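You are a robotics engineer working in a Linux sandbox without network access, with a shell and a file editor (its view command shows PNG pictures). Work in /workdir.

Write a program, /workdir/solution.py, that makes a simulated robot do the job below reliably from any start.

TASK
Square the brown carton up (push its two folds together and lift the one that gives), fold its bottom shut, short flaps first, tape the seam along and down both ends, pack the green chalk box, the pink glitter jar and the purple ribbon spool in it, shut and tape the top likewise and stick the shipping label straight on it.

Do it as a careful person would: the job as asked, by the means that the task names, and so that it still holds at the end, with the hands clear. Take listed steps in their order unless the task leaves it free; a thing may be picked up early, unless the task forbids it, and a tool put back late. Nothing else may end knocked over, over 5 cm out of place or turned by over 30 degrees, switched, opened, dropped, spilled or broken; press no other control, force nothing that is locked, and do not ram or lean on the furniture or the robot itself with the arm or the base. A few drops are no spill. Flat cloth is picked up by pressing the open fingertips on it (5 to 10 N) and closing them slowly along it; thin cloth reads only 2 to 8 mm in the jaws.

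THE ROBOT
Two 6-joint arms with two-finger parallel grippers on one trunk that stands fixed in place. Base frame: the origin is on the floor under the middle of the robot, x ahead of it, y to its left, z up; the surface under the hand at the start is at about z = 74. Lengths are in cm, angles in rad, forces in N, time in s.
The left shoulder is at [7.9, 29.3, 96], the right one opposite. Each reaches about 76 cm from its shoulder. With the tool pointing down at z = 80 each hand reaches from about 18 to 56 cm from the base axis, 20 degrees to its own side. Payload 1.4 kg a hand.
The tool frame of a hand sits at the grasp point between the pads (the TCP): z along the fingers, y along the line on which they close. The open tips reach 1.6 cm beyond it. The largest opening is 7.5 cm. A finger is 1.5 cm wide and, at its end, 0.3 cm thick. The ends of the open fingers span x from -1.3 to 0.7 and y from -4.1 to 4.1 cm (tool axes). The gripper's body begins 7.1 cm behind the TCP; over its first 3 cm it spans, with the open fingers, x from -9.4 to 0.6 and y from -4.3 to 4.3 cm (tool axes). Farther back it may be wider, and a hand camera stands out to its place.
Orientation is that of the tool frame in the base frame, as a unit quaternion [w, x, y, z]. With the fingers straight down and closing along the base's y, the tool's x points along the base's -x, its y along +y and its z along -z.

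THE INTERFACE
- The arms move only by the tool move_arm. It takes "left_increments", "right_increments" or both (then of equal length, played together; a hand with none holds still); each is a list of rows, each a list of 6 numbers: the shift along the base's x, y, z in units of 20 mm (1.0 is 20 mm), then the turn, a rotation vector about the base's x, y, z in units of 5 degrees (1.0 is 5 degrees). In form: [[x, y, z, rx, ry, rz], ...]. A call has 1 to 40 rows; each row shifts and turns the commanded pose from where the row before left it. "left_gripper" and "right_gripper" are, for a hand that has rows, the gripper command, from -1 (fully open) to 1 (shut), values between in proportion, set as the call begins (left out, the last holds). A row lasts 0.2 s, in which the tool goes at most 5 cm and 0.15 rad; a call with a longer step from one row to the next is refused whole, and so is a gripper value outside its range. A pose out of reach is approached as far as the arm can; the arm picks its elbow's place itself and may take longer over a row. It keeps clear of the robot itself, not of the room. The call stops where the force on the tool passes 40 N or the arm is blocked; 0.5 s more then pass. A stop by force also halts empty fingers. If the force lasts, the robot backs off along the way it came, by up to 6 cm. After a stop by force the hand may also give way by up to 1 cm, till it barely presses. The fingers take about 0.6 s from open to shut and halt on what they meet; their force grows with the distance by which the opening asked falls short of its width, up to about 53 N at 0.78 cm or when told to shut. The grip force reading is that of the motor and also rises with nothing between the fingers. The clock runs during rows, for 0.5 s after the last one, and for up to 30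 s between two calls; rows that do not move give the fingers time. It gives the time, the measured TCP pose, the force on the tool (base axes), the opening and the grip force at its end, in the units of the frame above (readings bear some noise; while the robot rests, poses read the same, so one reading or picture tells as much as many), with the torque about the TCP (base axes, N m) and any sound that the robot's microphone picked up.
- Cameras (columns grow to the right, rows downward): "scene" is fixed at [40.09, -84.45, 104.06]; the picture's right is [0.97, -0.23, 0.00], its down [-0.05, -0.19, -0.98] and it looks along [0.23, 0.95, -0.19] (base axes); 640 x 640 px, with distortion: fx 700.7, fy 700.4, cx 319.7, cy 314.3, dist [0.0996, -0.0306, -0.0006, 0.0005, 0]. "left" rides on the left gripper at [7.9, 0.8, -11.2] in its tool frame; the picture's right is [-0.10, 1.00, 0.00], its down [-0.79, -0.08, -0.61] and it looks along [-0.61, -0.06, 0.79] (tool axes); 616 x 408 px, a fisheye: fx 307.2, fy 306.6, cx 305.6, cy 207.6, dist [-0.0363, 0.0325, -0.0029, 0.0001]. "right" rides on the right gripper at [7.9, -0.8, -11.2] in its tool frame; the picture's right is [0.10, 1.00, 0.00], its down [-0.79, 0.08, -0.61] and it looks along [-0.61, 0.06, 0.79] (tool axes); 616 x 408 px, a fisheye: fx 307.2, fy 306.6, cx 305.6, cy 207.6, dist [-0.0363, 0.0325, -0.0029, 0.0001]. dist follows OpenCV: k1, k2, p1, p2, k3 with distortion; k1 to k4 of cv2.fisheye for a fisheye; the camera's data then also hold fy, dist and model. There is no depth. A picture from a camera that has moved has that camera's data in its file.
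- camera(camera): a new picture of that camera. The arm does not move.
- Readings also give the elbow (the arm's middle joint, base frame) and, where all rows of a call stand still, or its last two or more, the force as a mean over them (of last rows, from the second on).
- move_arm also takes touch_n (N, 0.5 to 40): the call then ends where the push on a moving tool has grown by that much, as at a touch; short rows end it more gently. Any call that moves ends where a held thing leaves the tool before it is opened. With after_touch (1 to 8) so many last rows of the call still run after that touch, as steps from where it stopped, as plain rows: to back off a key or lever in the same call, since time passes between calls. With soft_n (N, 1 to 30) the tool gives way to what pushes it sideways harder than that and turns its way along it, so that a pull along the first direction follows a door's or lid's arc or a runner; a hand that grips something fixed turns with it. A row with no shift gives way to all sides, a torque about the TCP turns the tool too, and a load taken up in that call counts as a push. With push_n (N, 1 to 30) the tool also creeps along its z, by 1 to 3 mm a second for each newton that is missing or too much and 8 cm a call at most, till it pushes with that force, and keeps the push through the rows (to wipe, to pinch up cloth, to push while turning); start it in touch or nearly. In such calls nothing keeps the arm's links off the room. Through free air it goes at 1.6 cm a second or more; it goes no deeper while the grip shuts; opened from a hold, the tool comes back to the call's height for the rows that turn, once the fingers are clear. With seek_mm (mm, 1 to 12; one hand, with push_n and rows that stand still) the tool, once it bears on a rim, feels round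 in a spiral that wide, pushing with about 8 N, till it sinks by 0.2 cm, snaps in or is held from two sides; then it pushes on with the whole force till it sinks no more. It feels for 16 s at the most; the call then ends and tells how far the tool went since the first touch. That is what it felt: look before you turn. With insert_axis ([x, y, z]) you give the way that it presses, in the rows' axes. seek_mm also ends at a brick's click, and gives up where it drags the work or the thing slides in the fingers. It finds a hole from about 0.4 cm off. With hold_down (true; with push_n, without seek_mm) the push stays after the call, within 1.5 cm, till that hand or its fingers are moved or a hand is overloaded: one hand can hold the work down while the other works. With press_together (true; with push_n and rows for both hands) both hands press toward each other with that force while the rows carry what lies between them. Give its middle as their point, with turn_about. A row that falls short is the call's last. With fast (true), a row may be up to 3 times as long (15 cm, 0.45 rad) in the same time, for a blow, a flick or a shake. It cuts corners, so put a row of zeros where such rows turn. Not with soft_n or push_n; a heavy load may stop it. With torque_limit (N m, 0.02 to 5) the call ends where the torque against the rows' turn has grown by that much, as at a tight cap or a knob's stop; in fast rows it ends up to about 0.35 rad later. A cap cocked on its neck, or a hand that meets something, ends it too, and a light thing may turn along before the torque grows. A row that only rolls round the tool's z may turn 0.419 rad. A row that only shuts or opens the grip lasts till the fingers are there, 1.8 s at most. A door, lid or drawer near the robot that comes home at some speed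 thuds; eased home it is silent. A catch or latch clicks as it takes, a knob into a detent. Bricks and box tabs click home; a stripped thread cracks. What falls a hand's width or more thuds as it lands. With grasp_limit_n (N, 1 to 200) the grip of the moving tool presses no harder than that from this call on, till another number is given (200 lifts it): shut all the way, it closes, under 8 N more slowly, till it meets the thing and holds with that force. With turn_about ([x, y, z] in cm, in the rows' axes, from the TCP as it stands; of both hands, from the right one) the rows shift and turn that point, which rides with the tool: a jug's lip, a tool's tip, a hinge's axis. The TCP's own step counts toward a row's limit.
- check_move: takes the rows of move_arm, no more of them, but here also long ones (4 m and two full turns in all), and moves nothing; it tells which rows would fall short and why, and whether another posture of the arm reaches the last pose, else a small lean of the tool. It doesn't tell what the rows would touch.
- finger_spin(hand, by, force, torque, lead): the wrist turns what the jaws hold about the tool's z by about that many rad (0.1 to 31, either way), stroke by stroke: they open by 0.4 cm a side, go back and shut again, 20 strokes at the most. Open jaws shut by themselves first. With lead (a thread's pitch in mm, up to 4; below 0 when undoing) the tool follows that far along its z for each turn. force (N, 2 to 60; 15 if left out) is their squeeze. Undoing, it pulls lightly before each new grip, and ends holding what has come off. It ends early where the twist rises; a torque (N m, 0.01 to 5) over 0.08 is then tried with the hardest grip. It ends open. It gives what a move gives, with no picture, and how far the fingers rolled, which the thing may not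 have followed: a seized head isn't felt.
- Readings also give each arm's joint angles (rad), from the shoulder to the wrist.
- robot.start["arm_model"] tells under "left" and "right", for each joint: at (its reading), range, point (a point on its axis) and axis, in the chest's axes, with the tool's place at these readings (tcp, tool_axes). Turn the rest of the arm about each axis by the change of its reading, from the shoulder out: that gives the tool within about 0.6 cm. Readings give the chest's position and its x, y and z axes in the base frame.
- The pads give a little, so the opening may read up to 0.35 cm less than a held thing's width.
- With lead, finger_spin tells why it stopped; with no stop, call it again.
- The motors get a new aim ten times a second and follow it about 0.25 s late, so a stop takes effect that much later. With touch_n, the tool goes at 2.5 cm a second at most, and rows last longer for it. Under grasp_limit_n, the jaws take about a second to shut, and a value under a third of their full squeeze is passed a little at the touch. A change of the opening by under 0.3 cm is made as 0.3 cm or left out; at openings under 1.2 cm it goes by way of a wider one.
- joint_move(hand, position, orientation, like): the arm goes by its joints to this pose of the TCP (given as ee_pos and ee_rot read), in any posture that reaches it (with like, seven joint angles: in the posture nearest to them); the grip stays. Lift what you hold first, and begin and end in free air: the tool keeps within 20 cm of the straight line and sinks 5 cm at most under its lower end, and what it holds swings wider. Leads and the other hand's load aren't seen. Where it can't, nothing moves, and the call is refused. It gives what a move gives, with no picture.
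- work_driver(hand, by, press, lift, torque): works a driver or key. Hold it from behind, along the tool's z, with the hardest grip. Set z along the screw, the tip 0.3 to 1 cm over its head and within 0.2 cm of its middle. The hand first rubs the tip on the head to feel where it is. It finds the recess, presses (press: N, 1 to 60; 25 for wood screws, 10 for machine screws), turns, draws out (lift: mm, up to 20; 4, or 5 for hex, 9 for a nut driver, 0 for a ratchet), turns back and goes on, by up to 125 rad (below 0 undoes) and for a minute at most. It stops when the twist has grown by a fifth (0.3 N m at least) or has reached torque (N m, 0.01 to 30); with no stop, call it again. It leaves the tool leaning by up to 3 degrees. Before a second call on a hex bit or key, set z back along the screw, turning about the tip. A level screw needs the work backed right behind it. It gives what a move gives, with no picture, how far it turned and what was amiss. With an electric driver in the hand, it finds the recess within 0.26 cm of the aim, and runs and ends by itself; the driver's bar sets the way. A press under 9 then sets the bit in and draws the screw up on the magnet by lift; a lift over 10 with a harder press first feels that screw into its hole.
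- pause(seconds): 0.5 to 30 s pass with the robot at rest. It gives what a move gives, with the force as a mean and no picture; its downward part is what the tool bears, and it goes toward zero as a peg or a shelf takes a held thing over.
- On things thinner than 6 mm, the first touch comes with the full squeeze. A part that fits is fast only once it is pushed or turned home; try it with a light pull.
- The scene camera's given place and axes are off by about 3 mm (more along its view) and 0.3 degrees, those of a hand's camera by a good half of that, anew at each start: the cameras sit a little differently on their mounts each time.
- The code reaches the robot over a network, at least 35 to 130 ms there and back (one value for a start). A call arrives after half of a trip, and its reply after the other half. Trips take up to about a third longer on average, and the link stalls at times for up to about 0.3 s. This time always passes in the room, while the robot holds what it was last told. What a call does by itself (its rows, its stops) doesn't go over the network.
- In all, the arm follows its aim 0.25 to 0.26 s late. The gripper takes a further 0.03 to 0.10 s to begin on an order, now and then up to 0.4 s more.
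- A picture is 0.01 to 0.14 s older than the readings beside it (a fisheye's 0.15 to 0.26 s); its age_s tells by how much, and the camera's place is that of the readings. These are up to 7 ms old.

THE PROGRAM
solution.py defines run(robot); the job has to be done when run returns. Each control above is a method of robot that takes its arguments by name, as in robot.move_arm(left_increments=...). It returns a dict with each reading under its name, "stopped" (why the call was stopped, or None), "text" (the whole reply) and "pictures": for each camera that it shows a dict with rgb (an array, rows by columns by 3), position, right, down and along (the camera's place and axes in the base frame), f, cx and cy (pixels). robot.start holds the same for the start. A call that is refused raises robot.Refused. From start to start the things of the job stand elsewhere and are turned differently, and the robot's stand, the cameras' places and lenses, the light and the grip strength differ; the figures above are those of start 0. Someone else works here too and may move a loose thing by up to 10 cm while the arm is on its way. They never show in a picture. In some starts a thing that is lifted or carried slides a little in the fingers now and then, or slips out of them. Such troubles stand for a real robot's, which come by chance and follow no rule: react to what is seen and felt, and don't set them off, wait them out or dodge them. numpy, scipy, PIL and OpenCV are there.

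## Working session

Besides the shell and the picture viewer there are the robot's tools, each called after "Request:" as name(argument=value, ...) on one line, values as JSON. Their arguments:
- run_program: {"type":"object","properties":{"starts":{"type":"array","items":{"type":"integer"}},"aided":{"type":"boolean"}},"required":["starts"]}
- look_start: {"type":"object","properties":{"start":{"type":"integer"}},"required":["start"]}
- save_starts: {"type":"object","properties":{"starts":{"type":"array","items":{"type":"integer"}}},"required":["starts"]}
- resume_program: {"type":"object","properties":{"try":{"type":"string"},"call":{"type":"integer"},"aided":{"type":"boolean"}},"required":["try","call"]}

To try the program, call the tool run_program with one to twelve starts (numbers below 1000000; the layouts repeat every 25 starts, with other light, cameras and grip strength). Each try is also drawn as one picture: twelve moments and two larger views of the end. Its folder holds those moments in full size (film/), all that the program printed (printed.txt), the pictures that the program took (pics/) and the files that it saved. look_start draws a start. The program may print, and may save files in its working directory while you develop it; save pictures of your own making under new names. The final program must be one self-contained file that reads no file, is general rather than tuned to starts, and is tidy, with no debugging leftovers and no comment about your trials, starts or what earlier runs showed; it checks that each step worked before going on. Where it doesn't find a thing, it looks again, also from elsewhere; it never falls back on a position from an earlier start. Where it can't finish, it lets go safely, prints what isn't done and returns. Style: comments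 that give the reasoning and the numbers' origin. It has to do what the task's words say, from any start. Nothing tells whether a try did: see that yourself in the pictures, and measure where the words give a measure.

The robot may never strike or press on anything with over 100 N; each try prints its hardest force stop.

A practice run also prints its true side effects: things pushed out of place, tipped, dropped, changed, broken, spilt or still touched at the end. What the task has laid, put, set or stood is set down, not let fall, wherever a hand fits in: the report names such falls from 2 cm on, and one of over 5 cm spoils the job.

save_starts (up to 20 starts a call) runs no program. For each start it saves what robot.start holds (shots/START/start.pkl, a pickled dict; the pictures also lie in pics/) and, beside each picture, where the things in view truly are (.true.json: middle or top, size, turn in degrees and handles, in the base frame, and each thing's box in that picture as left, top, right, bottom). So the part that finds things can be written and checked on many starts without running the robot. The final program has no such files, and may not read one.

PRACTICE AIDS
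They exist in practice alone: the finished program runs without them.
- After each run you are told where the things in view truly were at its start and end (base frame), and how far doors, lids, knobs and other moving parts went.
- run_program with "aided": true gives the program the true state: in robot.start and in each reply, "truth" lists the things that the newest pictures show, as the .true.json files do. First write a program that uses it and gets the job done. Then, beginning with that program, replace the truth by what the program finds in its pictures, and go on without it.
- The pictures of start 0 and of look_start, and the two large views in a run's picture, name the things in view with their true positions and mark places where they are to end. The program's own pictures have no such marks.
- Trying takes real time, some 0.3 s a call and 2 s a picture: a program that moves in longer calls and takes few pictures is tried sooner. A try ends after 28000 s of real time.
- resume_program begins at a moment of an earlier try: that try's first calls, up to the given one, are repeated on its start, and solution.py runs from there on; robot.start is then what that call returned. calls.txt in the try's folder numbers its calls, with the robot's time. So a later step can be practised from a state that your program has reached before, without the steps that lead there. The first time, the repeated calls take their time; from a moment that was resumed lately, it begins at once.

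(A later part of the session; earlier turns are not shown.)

```bash
cd /workdir; cat src/25_shapes.py src/28_look.py
```

```text
# ---------------------------------------------------------------- the things on the table
# Each has its origin on the table; the sizes (cm) are measured in calibrated pictures.

def cuboid(low, high):
    return np.array([(x, y, z) for x in (low[0], high[0]) for y in (low[1], high[1]) for z in (low[2], high[2])], float)


def drum(radius, low, high):
    return np.vstack([circle(radius, low), circle(radius, high)])


ITEMS = {"chalk box": vec(8.8, 5.2, 2.4), "glitter jar": vec(4.6, 4.6, 3.6), "ribbon spool": vec(5.2, 5.2, 2.8)}
LABEL = cuboid((-5, -3.1, 7.5), (5, 3.1, 7.5))
SHAPES = {
    "flat carton": [(cuboid((-16.7, -12, 0.5), (16.7, 12, 1.1)), "card")],
    "gun": [(drum(5.5, 0.5, 5.3) + (-10.5, 6.2, 0), "orange"), (circle(3.75, 5.3) + (-10.5, 6.2, 0), "blue"),
            (cuboid((-29.8, 2.3, 1.3), (-17, 4.4, 4.5)), "blue")],
    "chalk box": [(cuboid((-4.4, -2.6, 0), (4.4, 2.6, 2.4)), "green"), (cuboid((-3.9, -2.1, 2.4), (3.9, 2.1, 2.4)), None)],
    "feeder": [(cuboid((-1.4, -6, 0), (9.2, 6, 7.3)), "slate"), (LABEL, "white")],  # under the label's middle, x away from the robot
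    "leaflet": [(np.array([(x, y, z) for x, z in ((0, 0), (13.4, 26.5)) for y in (-21, 21)]), "white")],
}
# To search for each: a colour of it, that colour's middle in its frame and width, and headings to try.
CLUES = {"flat carton": ("card", (0, 0, 1), 24, (0, 45, 90, 135)), "gun": ("orange", (-10.5, 6.2, 4.5), 10, range(0, 360, 5)),
         "chalk box": ("green", (0, 0, 1.8), 7, (0, 45, 90, 135)), "feeder": ("slate", (4, 0, 5), 12, (-40, 0, 40)),
         "leaflet": ("white", (3, 0, 6), 24, (-15, 0, 15))}
# The block that each takes up, in its own frame.
BLOCKS = {"flat carton": (Pose((0, 0, 0.65)), vec(17, 12.1, 0.65)), "gun": (Pose((-14.2, 5.1, 2.9)), vec(15.7, 6.6, 2.9)),
          "feeder": (Pose((3.9, 0, 3.8)), vec(5.4, 6, 3.8)), "label": (Pose(7.4 * Z), vec(5, 3.1, 0.3)),
          "leaflet": (Pose((13.8, 0, 9.6), rot(Y, 26.8)), vec(8, 21, 15)),
          **{name: (Pose(size[2] / 2 * Z), size / 2) for name, size in ITEMS.items()}}
TABLE_HALF = vec(35, 60)
EVERYWHERE = vec(20, -90), vec(95, 45)


def posed(pose, parts):
    return [(pose(points), colour) for points, colour in parts]


def refine(views, name, guesses):
    """The pose, near the guesses, in which a thing's shape fits the views best, and how well."""
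    points = np.vstack([points for points, _ in SHAPES[name]])
    middle = (points.min(0) + points.max(0)) / 2
    centres = np.array([guess(middle) for guess in guesses])
    radius = 1.1 * np.linalg.norm(points - middle, axis=1).max() + 2 + np.ptp(centres, axis=0).max() / 2
    patches = patches_of(views, centres.mean(0), radius, 8 if name == "leaflet" else 4)  # no one view shows all of that
    if not patches:
        return guesses[0], 0.0

    def pose(x, y, yaw):
        return flat(x, y, yaw) @ Pose(-middle * (1, 1, 0))

    numbers, quality = fit(patches, lambda *numbers: posed(pose(*numbers), SHAPES[name]),
                           [numbers_of(guess @ Pose(middle)) for guess in guesses],
                           vec(radius / 8, radius / 8, 10))
    return pose(*numbers), quality


def search_round(views, name, area, taken):
    """The jar is nearly as grey as the table, so both round things are found by the rim of their
    top. The spool's has a purple ring (log B/G over 0.1), the jar's no colour at all."""
    radius = ITEMS[name][0] / 2
    for place, share in rims(views, radius, TABLE + ITEMS[name][2], area):
        top = place + np.vstack([circle(part * radius, 0) for part in (0.2, 0.5, 0.72, 0.8, 0.88)])
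        hues = [[view.sample(view.chroma[..., k], top) for k in (0, 1)] for view in views if view.sample(1.0 - view.hidden, top).mean() > 0.6]
        if hues and all(to_block(vec(*place, 1)[None], *block) > 0 for block in taken):
            purple, colourful = np.median([(np.percentile(hue[1], 85), np.percentile(np.abs(hue), 85)) for hue in hues], 0)
            if purple > 0.06 if name == "ribbon spool" else purple < 0.05 and colourful < 0.12:
                return flat(*place[:2], 0), share
    return None, 0.0


def search(views, name, area=EVERYWHERE, taken=()):
    """Looks for a thing all over an area, but not in the blocks that are taken by others.
    Returns its pose and how well it fits there."""
    if name not in SHAPES:
        return search_round(views, name, area, taken)
    colour, middle, size, headings = CLUES[name]
    found = [refine(views, name, [flat(*place[:2], yaw) @ Pose(vec(-1, -1, 0) * middle) for yaw in headings])
             for place in blots(views, colour, TABLE + middle[2], size, area)]
    return max(found, key=lambda found: found[1], default=(None, 0.0))


def search_table(views):
    """The frame in the middle of the table top: where a rectangle of its size covers most grey."""
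    grid, found = table_grid(vec(0, -130), vec(130, 90), 1.0), []
    for yaw in range(-6, 7):
        turned = grid @ rot(Z, yaw).T
        cover = uniform_filter(colour_map(views, "table", turned), (2 * TABLE_HALF).astype(int) - 1, mode="constant")
        found.append((cover.max(), *turned[np.unravel_index(cover.argmax(), cover.shape)][:2], yaw))
    return flat(*max(found)[1:])


# ---------------------------------------------------------------- looking for things

PARK = {side: Pose((27, 52 * g, 99), rot(Y, -20) @ DOWN) for side, g in SIDES.items()}
# Till the table has been seen, the arms stay 10 cm above it and short of its far side.
UNKNOWN = {"unseen": (Pose((60, 0, TABLE)), vec(40, 99, 8)), "far side": (Pose((83, 0, TABLE)), vec(20, 99, 28))}
GAZE = unit((-0.34, 0, 0.94))  # a line of sight (tool axes) that passes clear over the fingers


def vantages(rig, side, target, distances, tilts, through=()):
    """Joint angles, line of sight and tool pose of the ways in which a hand's camera can look at
    target from those distances and angles to the vertical, unhindered but by the blocks in through."""
    blocks = [block for name, block in rig.room.items() if name not in through]
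    clear, found = clearances(rig, side), []
    for distance, tilt, bearing in product(distances, tilts, range(0, 360, 30)):
        ray = rot(Z, bearing) @ vec(sind(tilt), 0, -cosd(tilt))
        sight = np.array([(*target - back * ray, 1.0) for back in np.arange(3, distance, 1.5)])
        if all(to_block(sight, *block) > 0 for block in blocks):
            for roll in range(0, 360, 30):
                pose = tip_at(target - distance * ray, rot(ray, roll) @ axes(ray, x=X) @ axes(GAZE, x=X).T, CAMERA)
                q, margin = inverse(side, pose)
                if margin > 0.17 and clear(q).min() > 2:
                    found.append((q, ray, pose))
    return found


def look_from(rig, side, pose):
    travel(rig, side, pose, rest=2)
    rig.arms[side].outlook = rig.aim(side)
    return rig.look(side)


def outlooks(rig, side, target, distances=(24, 32, 42), tilts=(10, 30, 50), through=()):
    """Pictures of target, one after the other, each from the handiest place not yet tried."""
    options = vantages(rig, side, target, distances, tilts, through)
    while options:
        _, ray, pose = min(options, key=lambda option: np.abs(option[0] - rig.arms[side].read).sum())
        options = [option for option in options if option[1] @ ray < cosd(25)]
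        with suppress(NoWay):
            yield look_from(rig, side, pose)


def block_at(name, pose):
    return pose @ BLOCKS[name][0], BLOCKS[name][1]


def plain(name, pose):
    """Round things have no heading."""
    return pose if name in SHAPES else Pose(pose.p)


def parts_of(name):
    return (name, "label") if name == "feeder" else (name,)


def put(rig, name, pose):
    rig.things[name] = pose = plain(name, pose)
    rig.room.update({part: block_at(part, pose) for part in parts_of(name)})


def recognise(rig, views, name, area=EVERYWHERE):
    """Notes a thing's place if the views show it. A true fit agrees in 60 to 80 % of the pixels
    or of the rim (print and glare take the rest), a chance one in under 35 %."""
    pose, quality = search(views, name, area, [block for other, block in rig.room.items() if other not in (name, *UNKNOWN)])
    note("  sees", name, pose and numbers_of(pose), quality, len(views))  # DEV
    if quality > 0.4:
        if name in ("flat carton", "chalk box") and name in rig.things and pose.R[:, 0] @ rig.things[name].R[:, 0] < 0:
            pose = pose @ Pose(R=rot(Z, 180))  # their outlines look the same from both ends
        put(rig, name, pose)
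    return quality > 0.4


def find(rig, name, side):
    """Looks for a thing round its last place, then all over the table."""
    if name in rig.things:
        middle, views = rig.things[name](CLUES[name][1] if name in CLUES else 2 * Z), []
        for view in islice(outlooks(rig, side, middle, through=parts_of(name)), 4):
            views.append(view)
            if len(views) > 1 and recognise(rig, views, name, (middle[:2] - 16, middle[:2] + 16)):
                return rig.things[name]
    views = []
    for side, g in SIDES.items():
        park(rig, OTHER[side])
        for x, y in product((40, 60), (5, 30, 55)):
            views += islice(outlooks(rig, side, vec(x, g * y - 15, TABLE + 3), through=["unseen"]), 1)
    if not recognise(rig, views, name):
        raise Trouble(f"the {name} is not to be found")
    return rig.things[name]


def park(rig, side):
    if not alike(rig.aim(side), PARK[side], 3, 10):
        travel(rig, side, PARK[side])


def spotted(rig, side, name):
    """A thing's exact place, if the hand's camera shows it about where it is on record."""
    before, view = rig.things[name], rig.look(side)
    if name in SHAPES:
        now, quality = refine([view], name, [before])
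    else:
        now, quality = search([view], name, (before.p[:2] - 5, before.p[:2] + 5))
    note("  hover", rig.robot.n, name, now and numbers_of(before.inv() @ now), quality); showerr(rig, name, now)  # DEV
    if quality < 0.35 or not alike(now, before, 1.5, 8):
        return None
    # The flatter the line of sight, the less it tells of a small thing's distance.
    ray = unit(before.p - view.pose.p) * (1, 1, 0) * (name in ITEMS)
    return now + (before.p - now.p) @ ray * ray


def close_in(rig, side, name, choose, gap, hover=6.0):
    """Takes the open fingers down round a thing, in the grip (in its frame) that choose(its pose)
    gives, and returns that grip. Someone may move it meanwhile, so the hand looks from above and once
    more when it is down; it does without that only if a search has just found the thing unmoved."""
    def tool(up):
        return eased(rig, side, rig.things[name] @ grip + up * Z)

    unmoved = False
    for _ in range(6):
        grip = choose(rig.things[name])
        travel(rig, side, tool(hover), gap=gap, rest=2)
        now = spotted(rig, side, name)
        if now or unmoved:
            put(rig, name, now or rig.things[name])
            rig.go(side, tool(2.5))
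            rig.settle(side)
            rig.go(side, tool(0), speed=0.6, rest=2)
            if rig.lag(side)[2] < 0.7 and (spotted(rig, side, name) or unmoved):
                return grip
            rise(rig, side, hover, speed=1.2)
        before = rig.things[name]
        unmoved = alike(find(rig, name, side), before, 1.5, 6)
    raise Trouble(f"the {name} does not stay in its place")
```

```bash
cd /workdir; cat src/22_fit.py src/30_calib.py; cat /tmp/a.py
```

```text
# ---------------------------------------------------------------- fitting models to pictures
# A model is a list of convex parts, (corner points, colour), the nearer ones last.

class Patch:
    """The part of a picture round a thing, redrawn as a pinhole camera aimed at it would see it,
    so that straight edges are straight."""

    def __init__(self, view, centre, radius):
        ray = centre - view.pose.p
        half = np.tan(np.arcsin(min(radius / np.linalg.norm(ray), 0.75)))
        self.view, self.pose = view, Pose(view.pose.p, axes(ray, x=view.pose.R[:, 0]))
        self.size = int(np.clip(2 * half * view.focal[0], 150, 330))
        self.focal = self.size / 2 / half
        u, v = np.meshgrid(*[(np.arange(self.size) - self.size / 2) / self.focal] * 2)
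        source = view.project(self.pose(np.column_stack([u.ravel(), v.ravel(), np.ones(u.size)])))
        self.source, self.tints = source.reshape(self.size, self.size, 2).astype(np.float32), {}

    def tint(self, name):
        if name not in self.tints:
            self.tints[name] = cv2.remap(self.view.tint(name), self.source, None, cv2.INTER_LINEAR)
        return self.tints[name]

    def masks(self, parts):
        """For each colour, the pixels in which the model shows it."""
        colours = list({colour for _, colour in parts})
        canvas = np.zeros((self.size, self.size), np.uint8)
        for points, colour in parts:
            local = (points - self.pose.p) @ self.pose.R
            pixels = local[:, :2] / np.maximum(local[:, 2:], 2) * self.focal + self.size / 2
            cv2.fillConvexPoly(canvas, cv2.convexHull((16 * pixels).astype(np.int32)), colours.index(colour) + 1, shift=4)
        return {colour: (canvas == k + 1).view(np.uint8) for k, colour in enumerate(colours) if colour}

    def evidence(self, parts):
        return sum(cv2.mean(self.tint(colour), mask)[0] * cv2.countNonZero(mask) for colour, mask in self.masks(parts).items())


def agreement(patches, parts):
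    """Of all pixels that have a colour in the model or in the pictures, the share that has it in both."""
    both = either = 0
    for patch in patches:
        masks = patch.masks(parts)
        near = cv2.dilate(sum(masks.values()), np.ones((patch.size // 10,) * 2, np.uint8)) > 0
        for colour, mask in masks.items():
            tint = patch.tint(colour)
            both += ((tint > 0) & (mask > 0)).sum()
            either += ((tint > 0) & near | (tint < 0) & (mask > 0)).sum()
    return both / (either + 100)


def fit(patches, model, guesses, steps):
    """The numbers for which model(*numbers) best covers its colours, and how well it then agrees.
    The six best guesses are improved a little, the best of these to the end."""
    def cost(u):
        return -sum(patch.evidence(model(*u * steps)) for patch in patches)

    def improve(start, scale, tries):
        found = minimize(cost, start, method="Nelder-Mead",
                         options={"initial_simplex": start + scale * np.vstack([0 * start, np.eye(len(start))]),
                                  "maxfev": tries * len(start), "xatol": 0.01, "fatol": np.inf})
        return found.fun, found.x

    best = min((improve(start, 1, 15) for start in sorted(np.divide(guesses, steps), key=cost)[:6]), key=lambda found: found[0])[1]
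    for scale in (-1, 0.3):
        best = improve(best, scale, 40)[1]
    return best * steps, agreement(patches, model(*best * steps))


def patches_of(views, centre, radius, count=4):
    """Patches from the nearest views that show centre and much of what is round it."""
    spots = centre + np.vstack([circle(0.2 * radius, 0, 8), circle(0.5 * radius, 0, 8)])
    shown = {view: view.sample(1.0 - view.hidden, spots).mean() for view in views}
    views = sorted((view for view in views if shown[view] > 0.4), key=lambda view: np.linalg.norm(view.pose.p - centre) / shown[view] ** 2)
    return [Patch(view, centre, radius) for view in views[:count]]


def colour_map(views, colour, grid):
    """The mean evidence of a colour on a grid of points, over the views that see each."""
    seen = np.array([view.sample(view.tint(colour), grid.reshape(-1, 3)) for view in views])
    return (seen.sum(0) / (np.abs(seen).sum(0) + 0.3)).reshape(grid.shape[:2])


def peaks(grid, score, apart, least):
    """The grid points, best first, that have the highest score within apart steps."""
    found = np.argwhere((score == maximum_filter(score, int(apart))) & (score > least))
    return [(grid[i, j], score[i, j]) for i, j in sorted(found, key=lambda peak: -score[tuple(peak)])]


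def blots(views, colour, z, size, area):
    """The three likeliest places where a blot of a colour and about that size lies on a level."""
    step = min(1.0, size / 12)
    grid = table_grid(*area, step, z)
    score = gaussian_filter(np.maximum(colour_map(views, colour, grid), 0), size / 3 / step, mode="constant")
    return [place for place, _ in peaks(grid, score, size / step, max(0.02, 0.3 * score.max()))[:3]]


def rims(views, radius, z, area):
    """The places where a level circle of that radius follows edges in the views, light on dark
    or dark on light, each with the share of the circle that does."""
    step = 0.12  # a pixel at the usual distance
    knots, reach = table_grid(*area, 8 * step, z), int(radius / step) + 3

    def fine(values):
        """Only every eighth point is projected, to save time."""
        return cv2.resize(values.reshape(*knots.shape[:2], -1).astype(np.float32), None, fx=8, fy=8)

    def round_ring(values, weights=1):
        return cv2.filter2D(values, -1, (ring * weights).astype(np.float32), borderType=cv2.BORDER_CONSTANT)

    offsets = step * (np.arange(-reach, reach + 1)[:, None] + 1j * np.arange(-reach, reach + 1))
    ring = np.exp(-((np.abs(offsets) - radius) / step) ** 2)
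    ring /= ring.sum()
    # Doubled angles make the sense of an edge immaterial.
    doubled, total, cover = 2 * np.angle(offsets), 0, 0
    for view in views:
        source = fine(view.project(knots.reshape(-1, 3)))
        light, seen = (cv2.remap(channel, source, None, cv2.INTER_LINEAR) for channel in (view.light, 1 - view.hidden.astype(np.float32)))
        a, b = np.gradient(cv2.GaussianBlur(np.log(light + 0.05), (7, 7), 0.8))
        # A step of 3 % in brightness, about the grain's height, counts half.
        weight = (cv2.erode(seen, np.ones((5, 5))) > 0.99) / (a * a + b * b + 0.012 ** 2)
        score = round_ring((a * a - b * b) * weight, np.cos(doubled)) + round_ring(2 * a * b * weight, np.sin(doubled))
        # Pictures taken from different postures agree to about 0.3 cm.
        total = total + 0.2 * score + 0.8 * cv2.dilate(score, np.ones((3, 3) if len(views) < 3 else (7, 7))).clip(0)
        cover = cover + seen
    return peaks(fine(knots).astype(float), gaussian_filter(total / (0.3 + round_ring(cover)), 1.5), radius / step, 0.2)[:8]


# ---------------------------------------------------------------- the flat carton
# Frame: origin on the table under its middle, x from the raised fold (where the long wall
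# lies on top) to the low fold, y along the folds. Sizes are fitted to its outline in pictures.

def flat_outline(slots):
    """Edges of the flat carton's upper face, which slopes from 1.25 cm to 0.76 at the low fold."""
    segments = [((-17, -4.5, 1.25), (-17, 4.5, 1.25), -X), ((17, -4.2, 0.76), (17, 4.2, 0.76), X)]
    for g in (1, -1):
        segments += [((-16.2, 12.12 * g, 1.25), (2.2, 12.12 * g, 1.25), g * Y),
                     ((3.8, 11.8 * g, 1.23), (16.1, 11.8 * g, 0.79), g * Y),
                     ((-16.67, 5.6 * g, 1.25), (-16.67, 11.6 * g, 1.25), -X),
                     ((16.62, 5.4 * g, 0.77), (16.62, 11.3 * g, 0.77), X)]
        if slots:
            segments += [((2.65, 5.8 * g, 1.25), (2.65, 11.2 * g, 1.25), X),
                         ((3.28, 5.8 * g, 1.24), (3.28, 11.2 * g, 1.24), -X)]
    return sample_edges(segments)


def match_flat(view, carton):
    """Finds the flat carton's outline in one picture, letting the camera move freely about the
    tool. Returns model points, their pixels and the edges' normals, or None."""
    channel, first = view.brown(), view.pose
    pivot, move = first(vec(0, 0, 13)), np.zeros(6)

    def moved(m):
        return first.turned(exp(m[3:]), pivot) + m[:3]

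    for reach in (35, 20, 10, 4, 2.5, 2):
        points, outward, along = flat_outline(reach < 5)
        view.pose = moved(move)
        pixels, normals, ok = view.edges(channel, carton(points), outward @ carton.R.T, along @ carton.R.T, reach, 12)
        view.pose = first
        if ok.sum() < 40:
            return None
        points, pixels, normals = points[ok], pixels[ok], normals[ok]

        def misses(m):
            off = ((view.project(carton(points), moved(m)) - pixels) * normals).sum(1)
            return np.r_[off, m[:3] * 0.3, m[3:] * 3]

        move = least_squares(misses, move, loss="cauchy", f_scale=max(0.5, reach / 5), max_nfev=12).x
    close = np.abs(misses(move)[:-6]) < 1.0
    return (points[close], pixels[close], normals[close]) if close.sum() > 90 else None


def calibrate(rig, carton, matches):
    """Fits both arms' errors and the carton's place to all pictures of it at once. Returns
    whether that worked."""
    # How far each unknown is expected to be off: joint zeros, hand mount, the arm's foot;
    # then the fixed camera (3 mm and 0.3 degrees by its data sheet).
    arm_spread = np.r_[np.radians([1, 1.5, 1.5, 3, 2, 2]), [0.3] * 3, np.radians([0.5] * 3), [0.25] * 3]
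    spread = np.r_[arm_spread, arm_spread, [0.3] * 3, np.radians([0.3] * 3)]

    def misses(u):
        e, place, out = u[:36] * spread, flat(*u[36:]), [u[:36] * 2.5]
        for view, (points, pixels, normals) in matches:
            if view.arm is None:
                pose = view.pose @ Pose(e[30:33], exp(e[33:]))
            else:
                pose = view.placed(e[:15] if view.arm.side == "left" else e[15:30])
            out.append(((view.project(place(points), pose) - pixels) * normals).sum(1) * 0.5)
        return np.concatenate(out)

    u = least_squares(misses, np.r_[np.zeros(36), numbers_of(carton)], max_nfev=10).x
    note("calibration", len(matches), 2 * np.median(np.abs(misses(u)[36:])), u[36:])  # DEV
    if 2 * np.median(np.abs(misses(u)[36:])) > 1.0:
        return False
    for side, error in zip(SIDES, (u[:30] * spread[:30]).reshape(2, 15)):
        arm = rig.arms[side]
        q = arm.joints(arm.aim)[0]
        arm.error = error
        arm.aim = arm.true_pose(q, arm.flex(q, arm.push))
    rig.scene_error = Pose(u[30:33] * spread[30:33], exp(u[33:36] * spread[33:]))
    put(rig, "flat carton", flat(*u[36:]))
    return True


def survey(rig):
    """Calibrates both arms on the flat carton, and finds everything in the same pictures."""
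    rig.room = dict(UNKNOWN)
    views = [rig.look(side) for side in SIDES]
    rig.play({side: rig.swing(side, PARK[side]) for side in SIDES})
    for _ in range(3):
        views.append(rig.look("scene"))
        if not recognise(rig, views, "flat carton"):
            find(rig, "flat carton", "right")
        carton = rig.things["flat carton"]
        for side in ("right", "left"):
            # Eight postures with the joints set as differently as can be, visited nearest first.
            options = vantages(rig, side, carton.p, (30, 38, 46), (10, 30, 50), ("unseen", "flat carton"))
            spread, chosen = vec(2, 1, 1, 1, 1, 0.6), options[:1]
            for _ in range(min(8, len(options)) - 1):
                chosen.append(max(options, key=lambda a: min(np.linalg.norm((a[0] - b[0]) * spread) for b in chosen)))
            while chosen:
                nearest = np.argmin([np.abs(q - rig.arms[side].read).max() for q, _, _ in chosen])
                views.append(look_from(rig, side, chosen.pop(nearest)[2]))
            park(rig, side)
        views.append(rig.look("scene"))
        if calibrated(rig, carton, views):
            break
        views = []
    else:
        raise Trouble("the arms could not be calibrated")
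    take_stock(rig, views)
    dump_views('survey.pkl', views, carton=carton, truth=rig.robot.ever)  # DEV


def calibrated(rig, carton, views):
    """Whether all views agree to a pixel after calibration; they don't if the carton was moved."""
    # Only the slots between the flaps tell its two ends apart.
    options = [(turned, [(view, match) for view in views if (match := match_flat(view, turned))])
               for turned in (carton, carton @ Pose(R=rot(Z, 180)))]
    carton, matches = max(options, key=lambda option: sum(len(match[0]) for _, match in option[1]))
    if len(matches) < 0.7 * len(views) or not calibrate(rig, carton, matches):
        return False
    for view in views:
        view.pose = view.placed(view.arm.error) if view.arm else view.pose @ rig.scene_error
    return True


def take_stock(rig, views):
    rig.things["table"] = search_table(views)
    for name in ("leaflet", "feeder", "gun", "chalk box", "ribbon spool", "glitter jar"):
        if not recognise(rig, views, name):
            find(rig, name, "left")
    for name in UNKNOWN:
        del rig.room[name]
exec(open('/workdir/tools/dry.py').read())
for run in ('110_start155','110_start159','110_start157'):
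    job=dry_job(run+':1'); rig=job.rig
    V,M=load_views(f'/workdir/runs/{run}/survey.pkl',rig.arms); T=M['truth']
    for name in ('glitter jar','ribbon spool'):
        radius=ITEMS[name][0]/2; t=true_pose(T,name)
        print(run,name,'true',np.round(t.p[:2]+OFFSET[:2],1))
        for place,share in rims(V,radius,TABLE+ITEMS[name][2],EVERYWHERE):
            top = place + np.vstack([circle(part * radius, 0) for part in (0.2, 0.5, 0.72, 0.8, 0.88)])
            vs=[view for view in V if view.sample(1.0 - view.hidden, top).mean() > 0.6]
            hues = [[view.sample(view.chroma[..., k], top) for k in (0, 1)] for view in vs]
            if hues:
                purple, colourful = np.median([(np.percentile(hue[1], 85), np.percentile(np.abs(hue), 85)) for hue in hues], 0)
                print('    %s %.2f n %d purple %.3f col %.3f light %.2f'%(np.round(place[:2],1),share,len(vs),purple,colourful,np.median([np.median(v.sample(v.light,top)) for v in vs])),'*' if np.linalg.norm(place[:2]-t.p[:2])<2.5 else '')
```

```bash
cd /workdir; cat src/90_main.py src/80_plan.py
```

```text
# ---------------------------------------------------------------- the job
# Each step looks at what is there and does what is still missing, so it can be taken again.

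class Job:
    def __init__(self, rig):
        self.rig, self.carton = rig, None

    def look_round(self):
        survey(self.rig)

    def make_room(self):
        rig = self.rig
        self.works, working = zip(*(choose_work(rig, sealed) for sealed in (False, True)))
        self.packing, packing = choose_packing(rig, self.works)
        self.swept = np.vstack([*working, packing])
        self.squaring, squaring = choose_squaring(rig, self.works[0], self.swept)
        everything = np.vstack([self.swept, squaring, dots(rig.room["flat carton"])])
        # The nearest things first: they may bar the way to the others.
        for name in sorted(ITEMS, key=lambda name: np.hypot(*(rig.things[name].p[:2] - (6, 30)))):
            clear_item(rig, name, everything, self.packing, 2)
        # The gun is turned on the table for the working grip; at once if it is in the way anyhow.
        grip = carry_grip(rig, rig.things["gun"])
        self.stage, _ = choose("lay the gun", gun_places(rig, self.swept, (grip, WORK_GRIP)))
        if to_block(squaring, *rig.room["gun"]) < 1.5:
            both = [option for option in gun_places(rig, everything, (grip, WORK_GRIP)) if option[0] > 0.85]
            grips = [other for other in CARRY_GRIPS if other is grip or min(rig.margin("right", place @ other) for place in (rig.things["gun"], self.stage)) > 0.15]
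            aside, _ = choose("lay the gun aside", both or [option for grip in grips for option in gun_places(rig, everything, [grip])])
            self.stage = aside if both else self.stage
            move_gun(rig, aside)

    def square(self):
        rig = self.rig
        if "flat carton" in rig.room:
            for _ in range(8):
                now = measure_flat(rig)
                if alike(now, self.squaring, 0.8, 3) or alike(now, self.squaring, 2.2, 7) and judge(rig, *squaring_needs(now))[0] > 0.4:
                    break
                drag_flat(rig, self.squaring)
            else:
                raise Trouble("the flat carton does not slide into place")
            self.carton = square_up(rig)
        see_carton(rig, self.carton)

    def stand(self):
        rig, carton = self.rig, self.carton
        if carton.lying:
            # All the way from the work place to the packing place is clear.
            stand_up(rig, carton, [self.works[0].toward(self.packing, t) for t in (0, 0.33, 0.67, 1)])
            see_carton(rig, carton)
        if carton.lying:
            raise Trouble("the carton still lies")

    def bring(self, place, cm, degrees):
        """Carries the open carton to place; each try may leave it a little more off."""
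        for slack in (1, 1, 1.3, 1.6, 2):
            if alike(self.carton.place, place, slack * cm, slack * degrees):
                return
            carry_carton(self.rig, self.carton, place)
            see_carton(self.rig, self.carton)
        raise Trouble("the carton does not come to stand where it should")

    def fold(self):
        rig, carton = self.rig, self.carton
        for _ in range(7):
            if carton.flaps[2:].max() < 20:
                self.bring(self.works[carton.sealed], 1.8, 4)
            if carton.flaps[:2].min() < 60:
                fold_short(rig, carton)
            elif carton.flaps[2:].min() < 30:  # the open fingers reach over the edge of one that leans so far
                crease_long(rig, carton, -1 if carton.flaps[3] < 30 else 1)
            else:
                return
            see_carton(rig, carton)
        raise Trouble("the flaps do not stay folded")

    def tape(self):
        rig, carton = self.rig, self.carton
        self.fold()  # a failed try may have bent a flap back
        park(rig, "left")
        move_gun(rig, self.stage)
        take_gun(rig, lambda gun: WORK_GRIP)
        tape_seam(rig, carton)
        lay_gun(rig, self.stage)
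        views = see_carton(rig, carton)
        dump_views(f'tape{int(carton.sealed)}.pkl', views, carton=carton)  # DEV
        if carton.flaps[2:].min() < 70:
            raise Trouble("the tape does not hold the flaps")
        check_tape(views, carton)
        carton.flaps[:], carton.taped = 90, True

    def turn_over(self):
        rig, carton = self.rig, self.carton
        halfway = self.works[0] @ Pose(-3 * Y)  # it lies 3 cm beyond the work place, so as to end there
        for _ in range(5):
            if carton.sealed and not carton.lying:
                return
            if carton.lying and not alike(carton.place, halfway, 5, 15):  # both hands cannot get at it there
                self.stand()
            else:
                quarter_turn(rig, carton, self.works[0] if carton.lying else halfway)
                see_carton(rig, carton)
        raise Trouble("the carton does not turn over")

    def pack(self):
        rig, carton = self.rig, self.carton
        for name in ITEMS:
            # A thing that has slipped from the fingers over the carton's opening is in it, too.
            if name in rig.room and (np.abs(carton.place.inv()(rig.things[name].p))[:2] > HALF[:2] - 2).any():
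                self.bring(self.packing, 2.5, 8)
                if handiest(rig, "left", name, rig.things[name], MOVING_LEANS)[0] < 0.6:  # the carton bars the way to it
                    self.bring(self.works[1], 2.5, 8)
                    clear_item(rig, name, self.swept, self.packing, 2)
                    self.bring(self.packing, 2.5, 8)
                clear_item(rig, name, dots(rig.room["carton"]), carton.place, 3)
                pack_item(rig, name, carton)
                see_carton(rig, carton)
            rig.room.pop(name, None)

    def label(self):
        rig, carton = self.rig, self.carton
        if not carton.labelled:
            if not rig.arms["left"].holds:
                take_label(rig, carton)
            lay_label(rig, carton)
        press_label(rig, carton)

    def tidy(self):
        rig = self.rig
        park(rig, "left")
        if "gun" in rig.homes:
            home = dots(block_at("gun", rig.homes["gun"]))
            if any(to_block(home, *block) < 0 for name, block in rig.room.items() if "carton" in name):
                raise Trouble("the carton is in the gun's place")
            move_gun(rig, rig.homes["gun"])
        park(rig, "right")

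    def let_go(self):
        """After trouble: frees the hands, puts back what they carry and takes them out of the way."""
        rig = self.rig
        back_off(rig)
        for side, arm in rig.arms.items():
            name = arm.holds and arm.holds[0]
            if name == "gun" and abs(rig.gap(side) - HANDLE) < 0.4:
                lay_gun(rig, rig.things[name])
            elif name in ITEMS and holding(rig, side, name):
                set_down(rig, side, rig.things[name])
            elif name and name != "label":
                # It has slipped out, and is looked for from under the hand on.
                fallen = rig.where(side) @ arm.holds[1].inv()
                put(rig, name, flat(*numbers_of(fallen)))
                arm.empty()
        for side in SIDES:
            park(rig, side)


STEPS = [("find the things", Job.look_round), ("make room", Job.make_room), ("square the carton", Job.square),
         ("stand it up", Job.stand), ("fold its bottom", Job.fold), ("tape its bottom", Job.tape),
         ("turn it over", Job.turn_over), ("pack it", Job.pack), ("fold its top", Job.fold), ("tape its top", Job.tape),
         ("stick the label on", Job.label), ("put the gun back", Job.tidy)]


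def take_step(job, what, step):
    """Tries a step up to four times, letting go and looking at the carton anew after each failure."""
    troubles = Trouble, job.rig.robot.Refused
    for attempt in range(4):
        try:
            if attempt and job.carton:
                see_carton(job.rig, job.carton)
            step(job)
            step_note(job, what)  # DEV
            return True
        except troubles as trouble:
            print(f"Could not {what}: {trouble}")
            trouble_note(trouble)  # DEV
        for _ in range(3):
            with suppress(*troubles):
                job.let_go()
                break
    return False


def work(job, steps):
    """Takes the steps till one fails; the last, which tidies up, in any case."""
    *steps, last = steps
    while steps and take_step(job, *steps[0]):
        del steps[0]
    if not take_step(job, *last):
        steps.append(last)
    print("Not done: " + ", ".join(what for what, _ in steps) if steps else "The carton is packed, taped and labelled.")


def run(robot):
    work(Job(Rig(robot)), STEPS)


# ---------------------------------------------------------------- where to work
# Each stage needs both arms in certain poses round the carton. Its place is chosen so that these
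# are in easy reach and clear of the feeder and the leaflet; loose things in the way are moved.

STAYING = "feeder", "label", "leaflet"


def dots(block):
    """A block as points, for measuring its distance from other blocks."""
    pose, half = block
    points = np.array(list(product(*[np.linspace(-h, h, int(h / 2) + 2) for h in half])))
    return np.column_stack([pose(points), np.zeros(len(points))])


def on_table(rig, points):
    """How far the outermost of the points is inside the table's edges."""
    return (TABLE_HALF - np.abs(rig.things["table"].inv()(points)[:, :2])).min()


def judge(rig, tools, solids):
    """For tools (side, pose, the hand's balls) and solid blocks: how well they fit in, as for ease
    but less a little for each loose thing in the way, and the balls that they take up."""
    margin = 10 * min(rig.margin(side, pose) for side, pose, _ in tools)
    if margin < 0:
        return margin - 9, None
    arms = np.vstack([arm_balls(side, inverse(side, pose)[0], hand)[:-4] for side, pose, hand in tools])
    swept = np.vstack([arms, *map(dots, solids)])
    room = min(to_block(swept, *rig.room[name]) for name in STAYING)
    room = min(from_trunk(arms), max(room, (room + 1) / 2))  # a thing may be grazed; the robot refuses to graze itself
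    crowd = sum(to_block(swept, *rig.room[name]) < 1.5 for name in ("gun", *ITEMS) if name in rig.room)
    return min(margin, room / 2, 1.2) - 0.08 * crowd, swept


def choose(what, options):
    """options: (score, balls, place). The best place and its balls."""
    score, swept, place = max(options, key=lambda option: option[0], default=(0, None, None))
    if swept is None:
        raise Trouble(f"there is no room to {what}")
    note("  place to", what, numbers_of(place), score)  # DEV
    return place, swept


def work_needs(place, sealed):
    """What shutting the bottom and turning the carton over takes, or, once that is sealed, the top and the label."""
    hand, carton = hand_balls(4), Carton(place)
    carton.lying, carton.sealed = False, sealed
    lid, with_gun = carton.lid(), np.vstack([hand, placed(WORK_GRIP.inv(), GUN_BALLS)])
    left = [*(long_flap_tool(g, angle) for g in (1, -1) for angle in (0, 76)), BRACE, holding_tool(0, 34), holding_tool(7.5, 34)]
    tools = [("left", lid @ pose, hand) for pose in left]
    tools += [(side, lid @ short_flap_tool(side, angle), hand) for side in SIDES for angle in (0, OVERBEND)]
    tools += [("right", lid @ gun_tool(*at), with_gun) for at in ((-15, TAIL, -10), (-AT_WALL, 1, -10), (AT_WALL, TAIL, 55), (15, 3, 27))]
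    if sealed:
        tools += [("left", lid @ pinched(x, LABEL_Y, 1) @ label_grip(0), hand) for x in (3, 8)]
        tools += [("right", lid @ thumb(x, 0), hand) for x in (-3.5, 3.5)]
    else:
        for carton.lying in (False, True):
            tools += [(side, pose @ pivot_grip(side, carton.lying, out), hand) for side in SIDES for pose in turning_way(carton, place)[::3] for out in (0, 3)]
    return tools, [(place + 9 * Z, vec(HALF[0], HALF[1] if sealed else 12, 9))]


def choose_work(rig, sealed):
    """The seam points at the left arm, at about 137 degrees: only then do gun and left hand pass each other."""
    options, peeling, best = [], list(peelings(rig)), vec(50, -14.5) if sealed else vec(46.5, -13)
    for dx, dy, yaw in product(np.arange(-4, 4.1, 1), np.arange(-6, 6.1, 1.5), (134, 137, 140)):
        place = flat(*best + (dx, dy), yaw)
        score, swept = judge(rig, *work_needs(place, sealed))
        if sealed:
            score -= 0.6 * max(0, 0.6 - best_peeling(rig, peeling, place)[0])
        overhang = max(0, 0.5 - on_table(rig, place(cuboid(-HALF, HALF))))
        options.append((score - 0.3 * overhang - 0.03 * np.hypot(dx, dy) - 0.02 * abs(yaw - 137), swept, place))
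    return choose("fold and tape", options)


def open_block(place):
    """The block that the carton takes up with its bottom shut and its top open."""
    return place + 8.7 * Z, vec(*HALF[:2], 8.7)


def choose_packing(rig, works):
    options, hand = [], hand_balls(6)
    for x, y, yaw in product(range(36, 52, 2), range(-12, 5, 2), range(30, 80, 10)):
        place = flat(x, y, yaw)
        tools = [("left", place @ pose + h * Z, hand) for pose in PACKED.values() for h in (0, 11)]
        if min(rig.margin(*tool[:2]) for tool in tools) > 0:
            way = [work.toward(place, t) for work in works for t in (0.33, 0.67, 1)]
            tools += [("right", max((pose @ grip for grip in flap_grips(HALF[2] + CREASE)[::5]), key=lambda tool: rig.margin("right", tool)), hand)
                      for pose in way[:4]]
            score, swept = judge(rig, tools, map(open_block, way[:5]))
            overhang = max(0, 2.5 - on_table(rig, place(cuboid(-HALF, HALF) / 2)))
            options.append((score - 0.3 * overhang - 0.01 * np.hypot(x - 42, y + 4) - 0.003 * abs(yaw - 50), swept, place))
    return choose("pack", options)


def squaring_needs(place):
    tools = [("left", place @ fold_tool("left", FOLD + out, up), hand_balls(0)) for out, up in ((0, 0), (0.9, -0.5), (0.9, 3.5), (4, 1), (8, 10))]
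    tools += [("right", place @ fold_tool("right", -FOLD - 0.9, up), hand_balls(1)) for up in (-0.5, 3.5)]
    tools += [("right", place @ rising_fold(angle), hand_balls(3)) for angle in (45, 90, 125)]
    return tools, [block_at("flat carton", place), (place @ Pose((12, 0, 11)), vec(14, 12.1, 3.5))]


def free_spots(rig, swept, blocks):
    """Places for a thing to pack, clear of swept and the blocks. The table's near left corner
    comes first: there may be little room."""
    corner = rig.things["table"]((6 - TABLE_HALF[0], TABLE_HALF[1] - 6, 0))
    for x, y in sorted(product(range(24, 62, 2), range(-24, 46, 2)), key=lambda at: np.hypot(at[0] - max(corner[0], 32), at[1] - min(corner[1], 32))):
        spot = vec(x, y, TABLE + 1.5, 2.6)[None]
        if on_table(rig, spot[:, :3]) > 4 and min(to_block(spot, *block) for block in blocks) > 3 and (swept is None or to_balls(swept, spot) > 2):
            yield x, y


def choose_squaring(rig, work, needed):
    """The raised fold must be on the robot's right; the less the carton has to be slid, the better."""
    now, options = rig.things["flat carton"], []
    for place in [now] + [flat(*n) for n in product(range(42, 56, 3), range(-31, -6, 3), (numbers_of(now)[2], *range(70, 126, 11)))]:
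        tools, solids = squaring_needs(place)
        if on_table(rig, place(np.array([X, -X]) * (FOLD + 1))) > 2 and place.R[1, 0] > 0.8:
            score, swept = judge(rig, tools, solids + [block_at("flat carton", pose) for pose in sliding_way(now, place)[1:-1]])
            if swept is not None and place is not now:  # sliding may end a little off
                score = min(score, 0.6 + min(judge(rig, *squaring_needs(place + 1.5 * off))[0] for off in (X, -X, Y, -Y)))
            # The robot may take an arm for blocked once a joint yields by some 0.2 rad.
            strain = max(np.abs(torques(side, inverse(side, pose)[0], 16 * place.R[:, 0], TIP) / STIFFNESS)[:4].max() for side, pose, _ in tools[::5])
            score -= 5 * max(0, strain - 0.14)
            shift, turn = np.linalg.norm(place.p - now.p), np.linalg.norm(log(place.R @ now.R.T))
            options.append((score - 0.01 * shift - 0.1 * turn - 0.1 * (shift > 1) - 0.1 * (turn > 0.01), swept, place))
    # Of these the best from which the carton can be stood up, and which leaves the things room (15 spots each).
    fit_for = []
    for score, swept, place in sorted(options, key=lambda option: -option[0]):
        if swept is None or score < max([option[0] for option in fit_for], default=-9):
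            break
        way = standing_way(rig, Carton(place @ Pose(SQUARED * X)), work)
        if way:
            stand_score, more = judge(rig, [(way[0], pose, hand_balls(6)) for pose in way[1][::4]], [])
            swept = swept if more is None else np.vstack([swept, more])
            room = sum(y > -10 for _, y in free_spots(rig, np.vstack([swept, needed]), [rig.room[name] for name in STAYING]))
            fit_for.append((score + min(0, stand_score - 0.5) + 0.03 * min(0, room - 50), swept, place))
    return choose("square the carton", fit_for)


def gun_places(rig, swept, grips):
    """Options, as for choose, to lay the gun clear of swept where it can be taken in those grips."""
    for x, y, yaw in product(range(38, 75, 3), range(-70, -39, 3), range(-24, 100, 12)):
        place = flat(x, y, yaw) @ Pose(-BLOCKS["gun"][0].p * (1, 1, 0))
        score, more = judge(rig, [("right", place @ grip + h * Z, hand_balls(6)) for grip in grips for h in (0, 5)], [block_at("gun", place)])
        if more is not None:
            # It lies on its side plate; the handle may stand out over the table's edge.
            support = on_table(rig, place(np.array([(0, 0, 0), (-10.5, 11.7, 0), (-16, 3.4, 0)]))) / 4
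            score = min(score, to_block(swept, *block_at("gun", place)) / 2, support)
            yield score - 0.005 * np.linalg.norm(place.p - rig.things["gun"].p), more, place


def clear_item(rig, name, swept, packing, needed):
    """Moves a thing till its place has the best grade to be had, which must be the needed one at least:
    1 if the left hand reaches it, 2 if it is also clear of swept, 3 if it can be packed from there
    while the carton stands at packing."""
    def grade(pose, least=0):
        clear, later = to_block(swept, *block_at(name, pose)) > 1.5, copy(rig)
        later.room = {**rig.room, "carton": open_block(packing)}
        if clear and handiest(later, "left", name, pose, PACKING_LEANS)[0] > 0.6:
            return 3
        return 1 + clear if least <= 1 + clear and handiest(rig, "left", name, pose, MOVING_LEANS)[0] > 0.3 else 0

    def places(side, grip, least):
        others = [block for other, block in rig.room.items() if other != name]
        for spot, yaw in product(free_spots(rig, swept if least > 1 else None, others), range(0, 360, 20)):
            pose = flat(*spot, yaw)
            if (grip_ease(rig, side, name, pose @ grip) > 0.6 and grade(plain(name, pose), least) >= least
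                    and min(to_block(dots(block_at(name, pose)), *block) for block in others) > 2):
                yield pose

    def better(side, grip):
        return next((place for least in range(3, grade(rig.things[name]), -1) for place in places(side, grip, least)), None)

    for _ in range(4):
        side = "left" if grade(rig.things[name]) else "right"
        if not better(side, handiest(rig, side, name, rig.things[name], MOVING_LEANS)[1]):
            break
        grip = take_item(rig, side, name, MOVING_LEANS)
        place = better(side, grip) or rig.things[name]
        note("  moves", name, side, numbers_of(rig.things[name]), numbers_of(place), grade(place))  # DEV
        set_down(rig, side, place)
    if grade(rig.things[name]) < needed:
        raise Trouble(f"found no place for the {name}")
```

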